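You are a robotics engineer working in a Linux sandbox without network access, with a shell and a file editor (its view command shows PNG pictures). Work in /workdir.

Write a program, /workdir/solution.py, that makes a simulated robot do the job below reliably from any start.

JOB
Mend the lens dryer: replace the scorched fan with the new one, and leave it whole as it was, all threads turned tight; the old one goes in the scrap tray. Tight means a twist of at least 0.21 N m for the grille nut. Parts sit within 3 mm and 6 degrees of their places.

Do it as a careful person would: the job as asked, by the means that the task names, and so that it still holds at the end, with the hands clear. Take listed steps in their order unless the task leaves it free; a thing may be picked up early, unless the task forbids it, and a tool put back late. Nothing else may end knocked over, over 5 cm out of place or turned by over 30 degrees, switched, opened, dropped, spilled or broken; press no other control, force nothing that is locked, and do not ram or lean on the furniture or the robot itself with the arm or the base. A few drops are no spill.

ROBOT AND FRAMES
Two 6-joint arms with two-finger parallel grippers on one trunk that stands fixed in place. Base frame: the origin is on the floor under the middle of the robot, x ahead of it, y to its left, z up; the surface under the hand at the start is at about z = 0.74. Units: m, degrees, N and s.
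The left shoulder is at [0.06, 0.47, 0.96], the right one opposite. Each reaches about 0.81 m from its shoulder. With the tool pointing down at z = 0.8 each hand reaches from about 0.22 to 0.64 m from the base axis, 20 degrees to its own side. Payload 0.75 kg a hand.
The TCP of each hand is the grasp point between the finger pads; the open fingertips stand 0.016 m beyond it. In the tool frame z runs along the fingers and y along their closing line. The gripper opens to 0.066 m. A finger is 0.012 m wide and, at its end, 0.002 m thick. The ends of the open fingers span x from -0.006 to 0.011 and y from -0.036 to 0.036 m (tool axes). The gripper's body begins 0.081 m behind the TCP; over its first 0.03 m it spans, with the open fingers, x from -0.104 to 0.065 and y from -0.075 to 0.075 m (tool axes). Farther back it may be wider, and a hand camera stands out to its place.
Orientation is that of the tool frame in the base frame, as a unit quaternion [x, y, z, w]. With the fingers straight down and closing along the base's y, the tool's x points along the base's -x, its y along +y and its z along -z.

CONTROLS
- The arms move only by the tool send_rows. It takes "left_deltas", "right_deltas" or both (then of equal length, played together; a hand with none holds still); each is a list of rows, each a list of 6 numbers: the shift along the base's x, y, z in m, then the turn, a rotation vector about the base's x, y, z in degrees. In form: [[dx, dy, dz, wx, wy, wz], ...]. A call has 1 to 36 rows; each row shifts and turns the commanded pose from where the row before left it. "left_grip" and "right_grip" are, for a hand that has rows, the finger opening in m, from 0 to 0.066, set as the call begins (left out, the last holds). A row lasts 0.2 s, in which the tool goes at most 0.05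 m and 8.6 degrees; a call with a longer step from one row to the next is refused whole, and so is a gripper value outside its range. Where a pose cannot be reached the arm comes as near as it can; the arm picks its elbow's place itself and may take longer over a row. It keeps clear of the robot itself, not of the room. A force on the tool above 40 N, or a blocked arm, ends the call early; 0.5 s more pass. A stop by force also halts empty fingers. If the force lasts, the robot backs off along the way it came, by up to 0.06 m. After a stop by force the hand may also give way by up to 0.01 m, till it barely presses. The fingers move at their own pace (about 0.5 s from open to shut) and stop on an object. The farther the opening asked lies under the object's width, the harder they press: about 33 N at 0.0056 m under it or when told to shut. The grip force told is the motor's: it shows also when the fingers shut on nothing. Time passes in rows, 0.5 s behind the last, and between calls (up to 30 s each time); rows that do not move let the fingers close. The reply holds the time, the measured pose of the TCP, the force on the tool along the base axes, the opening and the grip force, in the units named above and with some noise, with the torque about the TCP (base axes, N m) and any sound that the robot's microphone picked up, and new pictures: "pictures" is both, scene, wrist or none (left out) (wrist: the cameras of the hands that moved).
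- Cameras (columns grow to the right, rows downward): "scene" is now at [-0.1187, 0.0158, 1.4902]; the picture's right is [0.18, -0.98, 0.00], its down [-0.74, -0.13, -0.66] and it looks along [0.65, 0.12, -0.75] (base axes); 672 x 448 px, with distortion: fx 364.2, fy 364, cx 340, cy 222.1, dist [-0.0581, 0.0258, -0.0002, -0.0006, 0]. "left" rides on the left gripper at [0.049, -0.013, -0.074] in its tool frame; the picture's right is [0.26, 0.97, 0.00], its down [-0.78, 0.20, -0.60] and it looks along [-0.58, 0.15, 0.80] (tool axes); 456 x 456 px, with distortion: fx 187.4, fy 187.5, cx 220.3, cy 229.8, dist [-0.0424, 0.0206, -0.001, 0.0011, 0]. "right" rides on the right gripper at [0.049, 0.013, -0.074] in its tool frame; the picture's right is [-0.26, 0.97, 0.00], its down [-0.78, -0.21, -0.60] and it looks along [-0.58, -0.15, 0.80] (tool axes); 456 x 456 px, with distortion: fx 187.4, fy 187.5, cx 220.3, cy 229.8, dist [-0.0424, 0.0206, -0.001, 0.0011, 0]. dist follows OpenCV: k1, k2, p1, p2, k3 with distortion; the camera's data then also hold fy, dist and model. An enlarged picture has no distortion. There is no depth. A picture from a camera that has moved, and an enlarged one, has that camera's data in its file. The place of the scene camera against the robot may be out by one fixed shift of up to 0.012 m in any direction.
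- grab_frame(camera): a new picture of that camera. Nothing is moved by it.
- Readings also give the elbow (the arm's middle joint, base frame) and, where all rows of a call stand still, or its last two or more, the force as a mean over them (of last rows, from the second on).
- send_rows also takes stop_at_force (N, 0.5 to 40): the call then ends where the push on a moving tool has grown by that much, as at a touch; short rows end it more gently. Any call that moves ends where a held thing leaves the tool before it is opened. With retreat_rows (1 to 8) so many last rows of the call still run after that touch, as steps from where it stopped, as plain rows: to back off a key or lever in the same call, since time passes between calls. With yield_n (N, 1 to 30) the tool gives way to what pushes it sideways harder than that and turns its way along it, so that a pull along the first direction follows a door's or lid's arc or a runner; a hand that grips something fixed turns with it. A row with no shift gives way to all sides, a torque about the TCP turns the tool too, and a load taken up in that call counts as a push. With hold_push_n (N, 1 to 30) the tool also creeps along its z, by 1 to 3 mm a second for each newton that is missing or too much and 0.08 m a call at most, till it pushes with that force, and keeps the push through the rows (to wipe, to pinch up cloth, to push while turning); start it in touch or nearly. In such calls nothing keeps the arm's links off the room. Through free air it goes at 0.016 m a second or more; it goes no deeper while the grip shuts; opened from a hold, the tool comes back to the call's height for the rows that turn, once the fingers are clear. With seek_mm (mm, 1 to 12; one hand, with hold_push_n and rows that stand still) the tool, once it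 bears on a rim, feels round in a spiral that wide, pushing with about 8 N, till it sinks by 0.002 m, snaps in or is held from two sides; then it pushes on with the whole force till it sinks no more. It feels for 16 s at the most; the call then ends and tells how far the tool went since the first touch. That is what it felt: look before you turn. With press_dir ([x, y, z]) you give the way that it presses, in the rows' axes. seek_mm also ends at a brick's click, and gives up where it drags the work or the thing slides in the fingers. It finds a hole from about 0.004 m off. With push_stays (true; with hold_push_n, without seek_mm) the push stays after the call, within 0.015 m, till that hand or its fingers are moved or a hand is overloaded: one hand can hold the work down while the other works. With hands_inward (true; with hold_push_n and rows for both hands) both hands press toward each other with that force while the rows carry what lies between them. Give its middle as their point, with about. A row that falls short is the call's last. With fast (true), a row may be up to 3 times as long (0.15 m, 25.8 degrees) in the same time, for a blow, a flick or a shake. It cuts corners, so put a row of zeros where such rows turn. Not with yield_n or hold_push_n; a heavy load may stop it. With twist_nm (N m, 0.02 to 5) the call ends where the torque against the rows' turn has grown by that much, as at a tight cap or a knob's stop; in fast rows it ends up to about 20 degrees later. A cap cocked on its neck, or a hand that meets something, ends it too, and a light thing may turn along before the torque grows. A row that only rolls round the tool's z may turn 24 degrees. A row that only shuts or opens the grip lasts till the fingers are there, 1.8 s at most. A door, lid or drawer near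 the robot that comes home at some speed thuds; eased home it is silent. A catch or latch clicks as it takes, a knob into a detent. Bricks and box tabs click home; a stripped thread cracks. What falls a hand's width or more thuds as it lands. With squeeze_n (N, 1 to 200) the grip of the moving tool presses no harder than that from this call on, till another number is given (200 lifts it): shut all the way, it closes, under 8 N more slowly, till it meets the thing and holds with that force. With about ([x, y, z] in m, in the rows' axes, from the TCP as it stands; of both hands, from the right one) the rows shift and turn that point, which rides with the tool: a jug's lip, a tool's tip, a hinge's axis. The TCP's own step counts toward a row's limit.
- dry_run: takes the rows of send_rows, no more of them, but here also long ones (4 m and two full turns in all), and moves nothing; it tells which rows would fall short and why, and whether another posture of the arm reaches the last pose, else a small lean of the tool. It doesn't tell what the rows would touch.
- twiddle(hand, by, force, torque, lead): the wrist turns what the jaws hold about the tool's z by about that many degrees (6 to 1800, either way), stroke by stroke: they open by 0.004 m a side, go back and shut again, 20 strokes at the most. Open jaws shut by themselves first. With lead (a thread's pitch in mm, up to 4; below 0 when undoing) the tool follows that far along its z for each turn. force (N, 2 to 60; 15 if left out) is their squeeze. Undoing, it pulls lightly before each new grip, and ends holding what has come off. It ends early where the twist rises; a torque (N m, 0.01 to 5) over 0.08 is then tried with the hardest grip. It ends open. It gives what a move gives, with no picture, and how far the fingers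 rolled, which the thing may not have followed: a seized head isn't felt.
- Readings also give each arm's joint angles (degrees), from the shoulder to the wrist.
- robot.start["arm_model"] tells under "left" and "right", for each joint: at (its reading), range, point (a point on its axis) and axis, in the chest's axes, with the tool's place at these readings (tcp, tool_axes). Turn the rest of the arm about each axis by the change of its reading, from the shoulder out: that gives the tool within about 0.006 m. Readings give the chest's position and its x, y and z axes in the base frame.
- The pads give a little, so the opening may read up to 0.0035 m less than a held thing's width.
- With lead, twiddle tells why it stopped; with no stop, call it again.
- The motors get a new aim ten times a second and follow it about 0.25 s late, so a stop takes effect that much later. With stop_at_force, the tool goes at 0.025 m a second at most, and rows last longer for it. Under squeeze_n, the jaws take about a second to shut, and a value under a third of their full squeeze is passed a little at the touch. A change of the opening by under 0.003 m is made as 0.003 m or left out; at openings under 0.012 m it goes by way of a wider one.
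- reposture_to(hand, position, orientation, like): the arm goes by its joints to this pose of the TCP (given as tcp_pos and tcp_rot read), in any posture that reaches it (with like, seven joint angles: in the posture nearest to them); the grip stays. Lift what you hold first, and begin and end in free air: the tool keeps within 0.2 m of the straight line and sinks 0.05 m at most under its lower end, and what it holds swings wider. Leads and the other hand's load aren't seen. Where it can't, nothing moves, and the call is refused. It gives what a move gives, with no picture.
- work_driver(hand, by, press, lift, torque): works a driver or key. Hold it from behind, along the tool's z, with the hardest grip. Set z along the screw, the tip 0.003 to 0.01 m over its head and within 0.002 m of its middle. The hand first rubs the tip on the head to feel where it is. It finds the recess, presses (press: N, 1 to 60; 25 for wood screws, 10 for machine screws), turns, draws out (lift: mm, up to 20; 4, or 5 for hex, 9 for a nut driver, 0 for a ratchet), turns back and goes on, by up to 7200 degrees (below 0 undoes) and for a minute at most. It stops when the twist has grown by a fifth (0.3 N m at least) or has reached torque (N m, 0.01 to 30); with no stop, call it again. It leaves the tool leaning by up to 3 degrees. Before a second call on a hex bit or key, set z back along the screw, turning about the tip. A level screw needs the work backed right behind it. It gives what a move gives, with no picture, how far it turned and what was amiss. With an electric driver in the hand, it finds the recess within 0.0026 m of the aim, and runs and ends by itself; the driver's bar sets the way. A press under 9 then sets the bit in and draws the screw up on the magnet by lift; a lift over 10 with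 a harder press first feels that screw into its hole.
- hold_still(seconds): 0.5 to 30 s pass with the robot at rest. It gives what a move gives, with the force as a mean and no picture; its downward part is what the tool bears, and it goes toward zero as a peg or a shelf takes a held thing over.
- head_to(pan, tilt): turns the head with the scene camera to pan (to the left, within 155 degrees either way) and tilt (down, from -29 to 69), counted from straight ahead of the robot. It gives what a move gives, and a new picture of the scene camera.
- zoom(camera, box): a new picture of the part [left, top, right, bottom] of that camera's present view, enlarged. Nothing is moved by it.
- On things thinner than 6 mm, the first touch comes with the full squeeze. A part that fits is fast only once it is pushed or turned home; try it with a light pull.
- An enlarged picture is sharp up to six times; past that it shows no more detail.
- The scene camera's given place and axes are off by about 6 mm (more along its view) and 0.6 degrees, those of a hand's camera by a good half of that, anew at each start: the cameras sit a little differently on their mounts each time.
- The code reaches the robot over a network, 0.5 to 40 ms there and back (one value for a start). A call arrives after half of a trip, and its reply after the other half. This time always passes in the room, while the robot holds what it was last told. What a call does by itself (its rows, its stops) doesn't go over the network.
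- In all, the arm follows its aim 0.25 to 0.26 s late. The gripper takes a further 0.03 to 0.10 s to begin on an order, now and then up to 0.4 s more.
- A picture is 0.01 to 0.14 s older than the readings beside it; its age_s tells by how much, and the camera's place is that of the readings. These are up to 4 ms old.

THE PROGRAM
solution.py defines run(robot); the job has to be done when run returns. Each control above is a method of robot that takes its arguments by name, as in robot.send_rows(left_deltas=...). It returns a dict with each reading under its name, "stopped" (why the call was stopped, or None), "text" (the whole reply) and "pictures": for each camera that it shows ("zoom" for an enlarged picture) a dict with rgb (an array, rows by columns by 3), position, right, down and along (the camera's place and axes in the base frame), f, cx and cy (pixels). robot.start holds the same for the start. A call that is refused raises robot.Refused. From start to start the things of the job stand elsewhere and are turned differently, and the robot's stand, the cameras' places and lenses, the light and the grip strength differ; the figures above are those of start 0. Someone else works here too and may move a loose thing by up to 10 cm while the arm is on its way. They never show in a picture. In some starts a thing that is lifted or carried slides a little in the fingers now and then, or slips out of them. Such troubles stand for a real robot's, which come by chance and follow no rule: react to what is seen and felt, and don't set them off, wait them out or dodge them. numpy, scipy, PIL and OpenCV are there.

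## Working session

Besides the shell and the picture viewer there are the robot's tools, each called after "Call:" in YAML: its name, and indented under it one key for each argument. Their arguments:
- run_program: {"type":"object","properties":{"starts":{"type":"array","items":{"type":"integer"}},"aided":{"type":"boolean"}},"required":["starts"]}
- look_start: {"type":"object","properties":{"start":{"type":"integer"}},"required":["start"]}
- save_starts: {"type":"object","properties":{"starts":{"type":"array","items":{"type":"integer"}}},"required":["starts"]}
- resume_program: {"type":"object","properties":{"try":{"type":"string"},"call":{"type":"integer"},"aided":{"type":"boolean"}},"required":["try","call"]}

Start 0 reads:
time: 0.0
left_tcp_pos: [0.2711, 0.1024, 1.0641]
left_tcp_rot: [0.001, 1.0, 0.01, -0.005]
left_contact_force: [0.6, -1.2, -0.5]
left_torque: [-0.04, -0.01, -0.03]
left_width: 0.0661
left_gripper_force: 0.0
left_joint angles: [60.1, 13.8, 0.0, 71.1, 0.0, 96.4, 59.9]
left_elbow: [0.1249, 0.3581, 1.2369]
right_tcp_pos: [0.324, -0.1422, 1.0523]
right_tcp_rot: [-0.003, 1.0, -0.007, -0.006]
right_contact_force: [-0.9, 0.6, 0.3]
right_torque: [-0.02, 0.01, 0.01]
right_width: 0.0661
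right_gripper_force: 0.1
right_joint angles: [51.1, 12.9, 0.0, 74.7, 0.1, 93.5, 50.8]
right_elbow: [0.1381, -0.3729, 1.239]
chest position: [-0.0002, -0.0001, 0.96]
chest axes: [[1.0, 0.0, 0.0], [0.0, 1.0, 0.0], [0.0, 0.0, 1.0]]
head pan, tilt: [10.1, 48.9]
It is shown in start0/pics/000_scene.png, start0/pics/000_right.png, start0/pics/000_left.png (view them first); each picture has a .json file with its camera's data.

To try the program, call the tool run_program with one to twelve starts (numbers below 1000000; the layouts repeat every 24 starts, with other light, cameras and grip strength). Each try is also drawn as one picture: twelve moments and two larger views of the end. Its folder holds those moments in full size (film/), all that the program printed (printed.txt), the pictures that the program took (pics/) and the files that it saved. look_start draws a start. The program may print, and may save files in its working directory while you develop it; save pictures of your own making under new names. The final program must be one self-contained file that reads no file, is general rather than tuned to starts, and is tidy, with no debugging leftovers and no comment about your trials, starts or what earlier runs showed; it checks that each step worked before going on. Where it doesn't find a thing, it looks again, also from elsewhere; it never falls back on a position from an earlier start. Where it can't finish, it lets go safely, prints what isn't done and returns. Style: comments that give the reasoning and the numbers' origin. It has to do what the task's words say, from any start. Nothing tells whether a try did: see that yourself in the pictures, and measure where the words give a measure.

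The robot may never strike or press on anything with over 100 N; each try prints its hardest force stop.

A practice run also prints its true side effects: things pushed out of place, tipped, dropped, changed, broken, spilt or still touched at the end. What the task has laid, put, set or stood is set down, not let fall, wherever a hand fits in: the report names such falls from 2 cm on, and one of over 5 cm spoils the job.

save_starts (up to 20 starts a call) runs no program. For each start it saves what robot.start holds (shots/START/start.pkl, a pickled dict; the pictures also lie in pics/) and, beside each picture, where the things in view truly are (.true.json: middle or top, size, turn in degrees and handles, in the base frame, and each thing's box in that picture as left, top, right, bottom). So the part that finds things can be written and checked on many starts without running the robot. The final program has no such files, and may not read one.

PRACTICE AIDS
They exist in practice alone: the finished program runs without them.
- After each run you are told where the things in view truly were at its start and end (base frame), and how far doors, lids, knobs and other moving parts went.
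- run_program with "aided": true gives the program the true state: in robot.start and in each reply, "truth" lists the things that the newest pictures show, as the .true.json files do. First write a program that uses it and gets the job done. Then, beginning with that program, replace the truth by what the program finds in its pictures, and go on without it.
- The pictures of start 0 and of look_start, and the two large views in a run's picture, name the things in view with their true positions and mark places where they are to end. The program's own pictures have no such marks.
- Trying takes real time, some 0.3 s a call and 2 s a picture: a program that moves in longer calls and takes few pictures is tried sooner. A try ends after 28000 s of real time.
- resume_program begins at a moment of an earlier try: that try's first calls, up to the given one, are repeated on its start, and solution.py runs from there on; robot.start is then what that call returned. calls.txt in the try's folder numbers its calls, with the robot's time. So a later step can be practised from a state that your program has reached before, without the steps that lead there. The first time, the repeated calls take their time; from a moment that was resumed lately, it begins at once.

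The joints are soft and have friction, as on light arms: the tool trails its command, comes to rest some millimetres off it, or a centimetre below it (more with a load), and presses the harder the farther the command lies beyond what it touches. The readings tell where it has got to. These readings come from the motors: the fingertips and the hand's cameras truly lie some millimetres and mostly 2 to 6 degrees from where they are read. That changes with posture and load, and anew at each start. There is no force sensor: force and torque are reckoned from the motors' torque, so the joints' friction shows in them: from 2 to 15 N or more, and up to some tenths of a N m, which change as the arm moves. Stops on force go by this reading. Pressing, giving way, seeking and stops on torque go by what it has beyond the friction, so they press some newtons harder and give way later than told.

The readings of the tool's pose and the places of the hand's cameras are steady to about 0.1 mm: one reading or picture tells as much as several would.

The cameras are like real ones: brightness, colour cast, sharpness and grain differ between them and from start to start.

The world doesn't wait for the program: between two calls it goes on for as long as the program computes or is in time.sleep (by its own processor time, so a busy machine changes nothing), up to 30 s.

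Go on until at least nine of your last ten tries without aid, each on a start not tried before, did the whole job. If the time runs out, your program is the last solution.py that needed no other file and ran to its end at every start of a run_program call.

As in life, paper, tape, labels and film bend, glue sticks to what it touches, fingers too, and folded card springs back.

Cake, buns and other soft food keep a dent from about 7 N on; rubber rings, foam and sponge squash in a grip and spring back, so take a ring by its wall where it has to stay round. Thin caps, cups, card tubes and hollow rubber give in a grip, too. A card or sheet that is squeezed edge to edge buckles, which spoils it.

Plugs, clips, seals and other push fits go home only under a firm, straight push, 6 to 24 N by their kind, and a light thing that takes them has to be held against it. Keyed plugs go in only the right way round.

```bash
cd /workdir; ls -laR . | head -50; cat start0/pics/*.json; nproc; free -g; python3 -c "import cv2, scipy, numpy; print(cv2.__version__, scipy.__version__, numpy.__version__)"; pip list 2>/dev/null
```

```text
.:
total 16
drwxr-xr-x  4 agent agent 4096 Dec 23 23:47 .
drwxr-xr-x 22 root  root  4096 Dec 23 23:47 ..
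drwxr-xr-x  2 agent agent 4096 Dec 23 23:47 pics
drwxr-xr-x  3 agent agent 4096 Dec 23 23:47 start0

./pics:
total 8
drwxr-xr-x 2 agent agent 4096 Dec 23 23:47 .
drwxr-xr-x 4 agent agent 4096 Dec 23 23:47 ..

./start0:
total 12
drwxr-xr-x 3 agent agent 4096 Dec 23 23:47 .
drwxr-xr-x 4 agent agent 4096 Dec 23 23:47 ..
drwxr-xr-x 2 agent agent 4096 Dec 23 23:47 pics

./start0/pics:
total 952
drwxr-xr-x 2 agent agent   4096 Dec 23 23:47 .
drwxr-xr-x 3 agent agent   4096 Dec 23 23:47 ..
-rw-r--r-- 1 agent agent    275 Jan  1  1970 000_left.json
-rw-r--r-- 1 agent agent 238981 Jan  1  1970 000_left.png
-rw-r--r-- 1 agent agent    278 Jan  1  1970 000_right.json
-rw-r--r-- 1 agent agent 272546 Jan  1  1970 000_right.png
-rw-r--r-- 1 agent agent    277 Jan  1  1970 000_scene.json
-rw-r--r-- 1 agent agent 436964 Jan  1  1970 000_scene.png
{"position": [0.225, 0.0883, 1.1383], "right": [-0.2531, 0.9672, 0.0211], "down": [0.7828, 0.1919, 0.5921], "along": [0.5686, 0.1665, -0.8056], "f": 187.4, "cx": 220.3, "cy": 229.8, "fy": 187.5, "dist": [-0.0424, 0.0206, -0.001, 0.0011, 0], "model": "radial", "age_s": 0.078}{"position": [0.2756, -0.1288, 1.1268], "right": [0.2517, 0.9677, -0.0163], "down": [0.7842, -0.194, 0.5895], "along": [0.5672, -0.1611, -0.8077], "f": 187.4, "cx": 220.3, "cy": 229.8, "fy": 187.5, "dist": [-0.0424, 0.0206, -0.001, 0.0011, 0], "model": "radial", "age_s": 0.091}{"position": [-0.1187, 0.0158, 1.4902], "right": [0.176, -0.9844, 0.0], "down": [-0.7419, -0.1326, -0.6573], "along": [0.647, 0.1156, -0.7537], "f": 364.2, "cx": 340.0, "cy": 222.1, "fy": 364.0, "dist": [-0.0581, 0.0258, -0.0002, -0.0006, 0], "model": "radial", "age_s": 0.096}2
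               total        used        free      shared  buff/cache   available
Mem:               3           0           3           0           0           3
Swap:              0           0           0
4.12.0 1.16.1 2.3.5
```

View /workdir/start0/pics/000_scene.png

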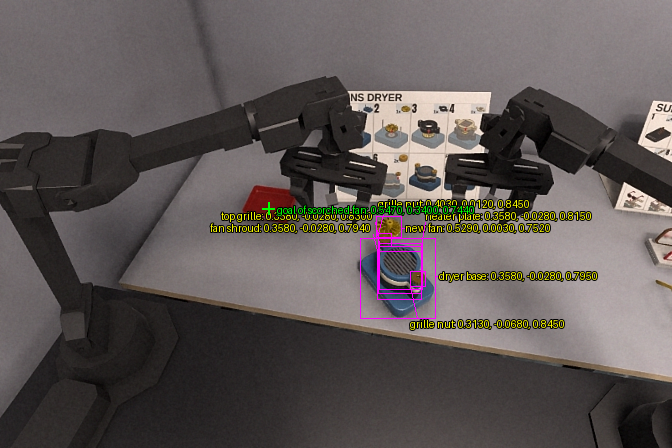

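View /workdir/start0/pics/000_right.png

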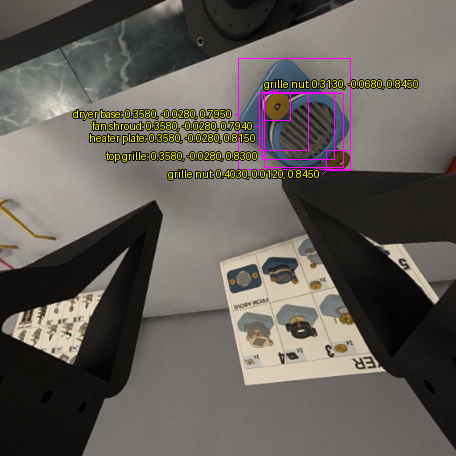

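View /workdir/start0/pics/000_left.png

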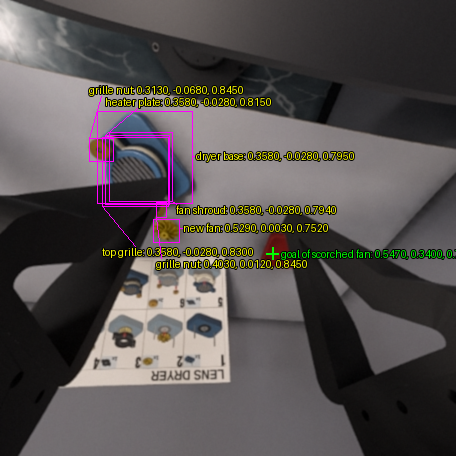

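Call:
save_starts:
  starts: [0,1,2,3,4,5,6,7,8,9,10,11,12,13,14,15,16,17,18,19]

```text
shots/0: start.pkl, pics/000_scene.true.json, pics/000_right.true.json, pics/000_left.true.json
shots/1: start.pkl, pics/000_scene.true.json, pics/000_right.true.json, pics/000_left.true.json
shots/2: start.pkl, pics/000_scene.true.json, pics/000_right.true.json, pics/000_left.true.json
shots/3: start.pkl, pics/000_scene.true.json, pics/000_right.true.json, pics/000_left.true.json
shots/4: start.pkl, pics/000_scene.true.json, pics/000_right.true.json, pics/000_left.true.json
shots/5: start.pkl, pics/000_scene.true.json, pics/000_right.true.json, pics/000_left.true.json
shots/6: start.pkl, pics/000_scene.true.json, pics/000_right.true.json, pics/000_left.true.json
shots/7: start.pkl, pics/000_scene.true.json, pics/000_right.true.json, pics/000_left.true.json
shots/8: start.pkl, pics/000_scene.true.json, pics/000_right.true.json, pics/000_left.true.json
shots/9: start.pkl, pics/000_scene.true.json, pics/000_right.true.json, pics/000_left.true.json
shots/10: start.pkl, pics/000_scene.true.json, pics/000_right.true.json, pics/000_left.true.json
shots/11: start.pkl, pics/000_scene.true.json, pics/000_right.true.json, pics/000_left.true.json
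shots/12: start.pkl, pics/000_scene.true.json, pics/000_right.true.json, pics/000_left.true.json
shots/13: start.pkl, pics/000_scene.true.json, pics/000_right.true.json, pics/000_left.true.json
shots/14: start.pkl, pics/000_scene.true.json, pics/000_right.true.json, pics/000_left.true.json
shots/15: start.pkl, pics/000_scene.true.json, pics/000_right.true.json, pics/000_left.true.json
shots/16: start.pkl, pics/000_scene.true.json, pics/000_right.true.json, pics/000_left.true.json
shots/17: start.pkl, pics/000_scene.true.json, pics/000_right.true.json, pics/000_left.true.json
shots/18: start.pkl, pics/000_scene.true.json, pics/000_right.true.json, pics/000_left.true.json
shots/19: start.pkl, pics/000_scene.true.json, pics/000_right.true.json, pics/000_left.true.json
```

Call:
save_starts:
  starts: [20,21,22,23]

```text
shots/20: start.pkl, pics/000_scene.true.json, pics/000_right.true.json, pics/000_left.true.json
shots/21: start.pkl, pics/000_scene.true.json, pics/000_right.true.json, pics/000_left.true.json
shots/22: start.pkl, pics/000_scene.true.json, pics/000_right.true.json, pics/000_left.true.json
shots/23: start.pkl, pics/000_scene.true.json, pics/000_right.true.json, pics/000_left.true.json
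```

```bash
cd /workdir; ls shots/0/pics; for f in shots/0/pics/*.true.json; do echo $f; cat $f; echo; done; python3 -c "
import pickle
s=pickle.load(open('shots/0/start.pkl','rb'))
for k,v in s.items():
    if k=='pictures':
        for c,p in v.items(): print(c,{a:(b if a!='rgb' else b.shape) for a,b in p.items()})
    else: print(k,':',v)
"
```

```text
000_left.json
000_left.png
000_left.true.json
000_right.json
000_right.png
000_right.true.json
000_scene.json
000_scene.png
000_scene.true.json
shots/0/pics/000_left.true.json
{"time_s": 0.0, "things": [{"name": "dryer base", "centre": [0.358, -0.028, 0.795], "size": [0.164, 0.112, 0.111], "yaw": -138.0, "tilt": 0, "foot_top_z": [0.74, 0.851], "box": [97, 111, 192, 203]}, {"name": "new fan", "centre": [0.529, 0.003, 0.752], "size": [0.066, 0.066, 0.025], "yaw": -34.0, "tilt": 0, "foot_top_z": [0.74, 0.765], "box": [153, 219, 179, 242]}, {"name": "fan shroud", "centre": [0.358, -0.028, 0.794], "size": [0.144, 0.092, 0.028], "yaw": -138.0, "tilt": 0, "foot_top_z": [0.78, 0.808], "box": [109, 132, 172, 201]}, {"name": "heater plate", "centre": [0.358, -0.028, 0.815], "size": [0.144, 0.092, 0.015], "yaw": -138.0, "tilt": 0, "foot_top_z": [0.808, 0.823], "box": [105, 135, 169, 204]}, {"name": "top grille", "centre": [0.358, -0.028, 0.83], "size": [0.144, 0.092, 0.015], "yaw": -138.0, "tilt": 0, "foot_top_z": [0.823, 0.838], "box": [102, 137, 168, 206]}, {"name": "grille nut", "centre": [0.403, 0.012, 0.845], "size": [0.029, 0.029, 0.015], "yaw": -138.0, "tilt": 0, "foot_top_z": [0.838, 0.853], "box": [156, 202, 166, 217]}, {"name": "grille nut", "centre": [0.313, -0.068, 0.845], "size": [0.029, 0.029, 0.015], "yaw": -138.0, "tilt": 0, "foot_top_z": [0.838, 0.853], "box": [89, 138, 113, 161]}, {"name": "scrap", "top": [0.547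, 0.34, 0.744], "size": [0.124, 0.104], "yaw": -90.0}]}
shots/0/pics/000_right.true.json
{"time_s": 0.0, "things": [{"name": "dryer base", "centre": [0.358, -0.028, 0.795], "size": [0.164, 0.112, 0.111], "yaw": -138.0, "tilt": 0, "foot_top_z": [0.74, 0.851], "box": [238, 58, 350, 169]}, {"name": "new fan", "centre": [0.529, 0.003, 0.752], "size": [0.066, 0.066, 0.025], "yaw": -34.0, "tilt": 0, "foot_top_z": [0.74, 0.765]}, {"name": "fan shroud", "centre": [0.358, -0.028, 0.794], "size": [0.144, 0.092, 0.028], "yaw": -138.0, "tilt": 0, "foot_top_z": [0.78, 0.808], "box": [259, 92, 308, 150]}, {"name": "heater plate", "centre": [0.358, -0.028, 0.815], "size": [0.144, 0.092, 0.015], "yaw": -138.0, "tilt": 0, "foot_top_z": [0.808, 0.823], "box": [262, 92, 334, 159]}, {"name": "top grille", "centre": [0.358, -0.028, 0.83], "size": [0.144, 0.092, 0.015], "yaw": -138.0, "tilt": 0, "foot_top_z": [0.823, 0.838], "box": [264, 93, 343, 167]}, {"name": "grille nut", "centre": [0.403, 0.012, 0.845], "size": [0.029, 0.029, 0.015], "yaw": -138.0, "tilt": 0, "foot_top_z": [0.838, 0.853], "box": [326, 150, 350, 170]}, {"name": "grille nut", "centre": [0.313, -0.068, 0.845], "size": [0.029, 0.029, 0.015], "yaw": -138.0, "tilt": 0, "foot_top_z": [0.838, 0.853], "box": [264, 92, 290, 120]}, {"name": "scrap", "top": [0.547, 0.34, 0.744], "size": [0.124, 0.104], "yaw": -90.0}]}
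shots/0/pics/000_scene.true.json
{"time_s": 0.0, "things": [{"name": "dryer base", "centre": [0.358, -0.028, 0.795], "size": [0.164, 0.112, 0.111], "yaw": -138.0, "tilt": 0, "foot_top_z": [0.74, 0.851], "box": [360, 238, 435, 318]}, {"name": "new fan", "centre": [0.529, 0.003, 0.752], "size": [0.066, 0.066, 0.025], "yaw": -34.0, "tilt": 0, "foot_top_z": [0.74, 0.765], "box": [376, 216, 401, 237]}, {"name": "fan shroud", "centre": [0.358, -0.028, 0.794], "size": [0.144, 0.092, 0.028], "yaw": -138.0, "tilt": 0, "foot_top_z": [0.78, 0.808], "box": [377, 251, 421, 299]}, {"name": "heater plate", "centre": [0.358, -0.028, 0.815], "size": [0.144, 0.092, 0.015], "yaw": -138.0, "tilt": 0, "foot_top_z": [0.808, 0.823], "box": [378, 246, 421, 293]}, {"name": "top grille", "centre": [0.358, -0.028, 0.83], "size": [0.144, 0.092, 0.015], "yaw": -138.0, "tilt": 0, "foot_top_z": [0.823, 0.838], "box": [379, 243, 422, 289]}, {"name": "grille nut", "centre": [0.403, 0.012, 0.845], "size": [0.029, 0.029, 0.015], "yaw": -138.0, "tilt": 0, "foot_top_z": [0.838, 0.853], "box": [378, 233, 391, 246]}, {"name": "grille nut", "centre": [0.313, -0.068, 0.845], "size": [0.029, 0.029, 0.015], "yaw": -138.0, "tilt": 0, "foot_top_z": [0.838, 0.853], "box": [410, 271, 425, 286]}, {"name": "scrap", "top": [0.547, 0.34, 0.744], "size": [0.124, 0.104], "yaw": -90.0}]}
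stopped : None
text : time: 0.0
left_tcp_pos: [0.2711, 0.1024, 1.0641]
left_tcp_rot: [0.001, 1.0, 0.01, -0.005]
left_contact_force: [0.6, -1.2, -0.5]
left_torque: [-0.04, -0.01, -0.03]
left_width: 0.0661
left_gripper_force: 0.0
left_joint angles: [60.1, 13.8, 0.0, 71.1, 0.0, 96.4, 59.9]
left_elbow: [0.1249, 0.3581, 1.2369]
right_tcp_pos: [0.324, -0.1422, 1.0523]
right_tcp_rot: [-0.003, 1.0, -0.007, -0.006]
right_contact_force: [-0.9, 0.6, 0.3]
right_torque: [-0.02, 0.01, 0.01]
right_width: 0.0661
right_gripper_force: 0.1
right_joint angles: [51.1, 12.9, 0.0, 74.7, 0.1, 93.5, 50.8]
right_elbow: [0.1381, -0.3729, 1.239]
chest position: [-0.0002, -0.0001, 0.96]
chest axes: [[1.0, 0.0, 0.0], [0.0, 1.0, 0.0], [0.0, 0.0, 1.0]]
head pan, tilt: [10.1, 48.9]
time : 0.0
left_tcp_pos : [0.2711, 0.1024, 1.0641]
left_tcp_rot : [0.001, 1.0, 0.01, -0.005]
left_contact_force : [0.6, -1.2, -0.5]
left_torque : [-0.04, -0.01, -0.03]
left_width : 0.0661
left_gripper_force : 0.0
left_joint angles : [60.1, 13.8, 0.0, 71.1, 0.0, 96.4, 59.9]
left_elbow : [0.1249, 0.3581, 1.2369]
right_tcp_pos : [0.324, -0.1422, 1.0523]
right_tcp_rot : [-0.003, 1.0, -0.007, -0.006]
right_contact_force : [-0.9, 0.6, 0.3]
right_torque : [-0.02, 0.01, 0.01]
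right_width : 0.0661
right_gripper_force : 0.1
right_joint angles : [51.1, 12.9, 0.0, 74.7, 0.1, 93.5, 50.8]
right_elbow : [0.1381, -0.3729, 1.239]
chest position : [-0.0002, -0.0001, 0.96]
chest axes : [[1.0, 0.0, 0.0], [0.0, 1.0, 0.0], [0.0, 0.0, 1.0]]
head pan, tilt : [10.1, 48.9]
scene {'position': array([-0.1187,  0.0158,  1.4902]), 'right': array([ 0.176 , -0.9844,  0.    ]), 'down': array([-0.7419, -0.1326, -0.6573]), 'along': array([ 0.647 ,  0.1156, -0.7537]), 'f': 364.2, 'cx': 340.0, 'cy': 222.1, 'fy': 364.0, 'dist': array([-0.0581,  0.0258, -0.0002, -0.0006,  0.    ]), 'model': 'radial', 'age_s': 0.096, 'rgb': (448, 672, 3)}
right {'position': array([ 0.2756, -0.1288,  1.1268]), 'right': array([ 0.2517,  0.9677, -0.0163]), 'down': array([ 0.7842, -0.194 ,  0.5895]), 'along': array([ 0.5672, -0.1611, -0.8077]), 'f': 187.4, 'cx': 220.3, 'cy': 229.8, 'fy': 187.5, 'dist': array([-0.0424,  0.0206, -0.001 ,  0.0011,  0.    ]), 'model': 'radial', 'age_s': 0.091, 'rgb': (456, 456, 3)}
left {'position': array([0.225 , 0.0883, 1.1383]), 'right': array([-0.2531,  0.9672,  0.0211]), 'down': array([0.7828, 0.1919, 0.5921]), 'along': array([ 0.5686,  0.1665, -0.8056]), 'f': 187.4, 'cx': 220.3, 'cy': 229.8, 'fy': 187.5, 'dist': array([-0.0424,  0.0206, -0.001 ,  0.0011,  0.    ]), 'model': 'radial', 'age_s': 0.078, 'rgb': (456, 456, 3)}
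arm_model : {'left': {'at': [60.12, 13.83, 0.0, 71.06, 0.01, 96.42, 59.94], 'range': [[-175.0, 175.0], [-104.0, 70.0], [0.0, 0.0], [2.0, 178.0], [-175.0, 175.0], [-105.0, 126.0], [-175.0, 175.0]], 'point': [[0.06, 0.47, -0.048], [0.06, 0.47, 0.0], [0.06, 0.47, 0.0], [0.1245, 0.3577, 0.2771], [0.2238, 0.185, 0.2949], [0.2734, 0.0986, 0.3038], [0.2722, 0.1007, 0.1991]], 'axis': [[0.0, 0.0, -1.0], [0.8671, 0.4982, 0.0], [0.0, 0.0, 0.0], [0.8671, 0.4982, 0.0], [-0.4962, 0.8636, -0.0891], [0.8671, 0.4982, -0.0001], [0.0114, -0.0197, 0.9997]], 'slides': [False, False, False, False, False, False, False], 'tcp': [0.2712, 0.1025, 0.1041], 'tool_axes': [[-0.9999, 0.0023, 0.0107], [0.0026, 0.9998, 0.0196], [-0.0107, 0.0197, -0.9998]]}, 'right': {'at': [51.13, 12.85, 0.0, 74.7, 0.12, 93.51, 50.81], 'range': [[-175.0, 175.0], [-104.0, 70.0], [0.0, 0.0], [2.0, 178.0], [-175.0, 175.0], [-105.0, 126.0], [-175.0, 175.0]], 'point': [[0.06, -0.47, -0.0481], [0.06, -0.47, 0.0], [0.06, -0.47, 0.0], [0.1383, -0.3728, 0.2792], [0.2637, -0.2173, 0.2878], [0.3264, -0.1395, 0.292], [0.325, -0.1409, 0.1873]], 'axis': [[0.0, 0.0, 1.0], [-0.7786, 0.6276, 0.0], [0.0, 0.0, 0.0], [-0.7786, 0.6276, 0.0], [0.627, 0.7779, 0.0426], [-0.7786, 0.6275, 0.0021], [-0.0133, -0.0132, -0.9998]], 'slides': [False, False, False, False, False, False, False], 'tcp': [0.3238, -0.1421, 0.0923], 'tool_axes': [[-0.9999, -0.0048, 0.0125], [-0.005, 0.9999, -0.0131], [-0.0125, -0.0131, -0.9998]]}}
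```

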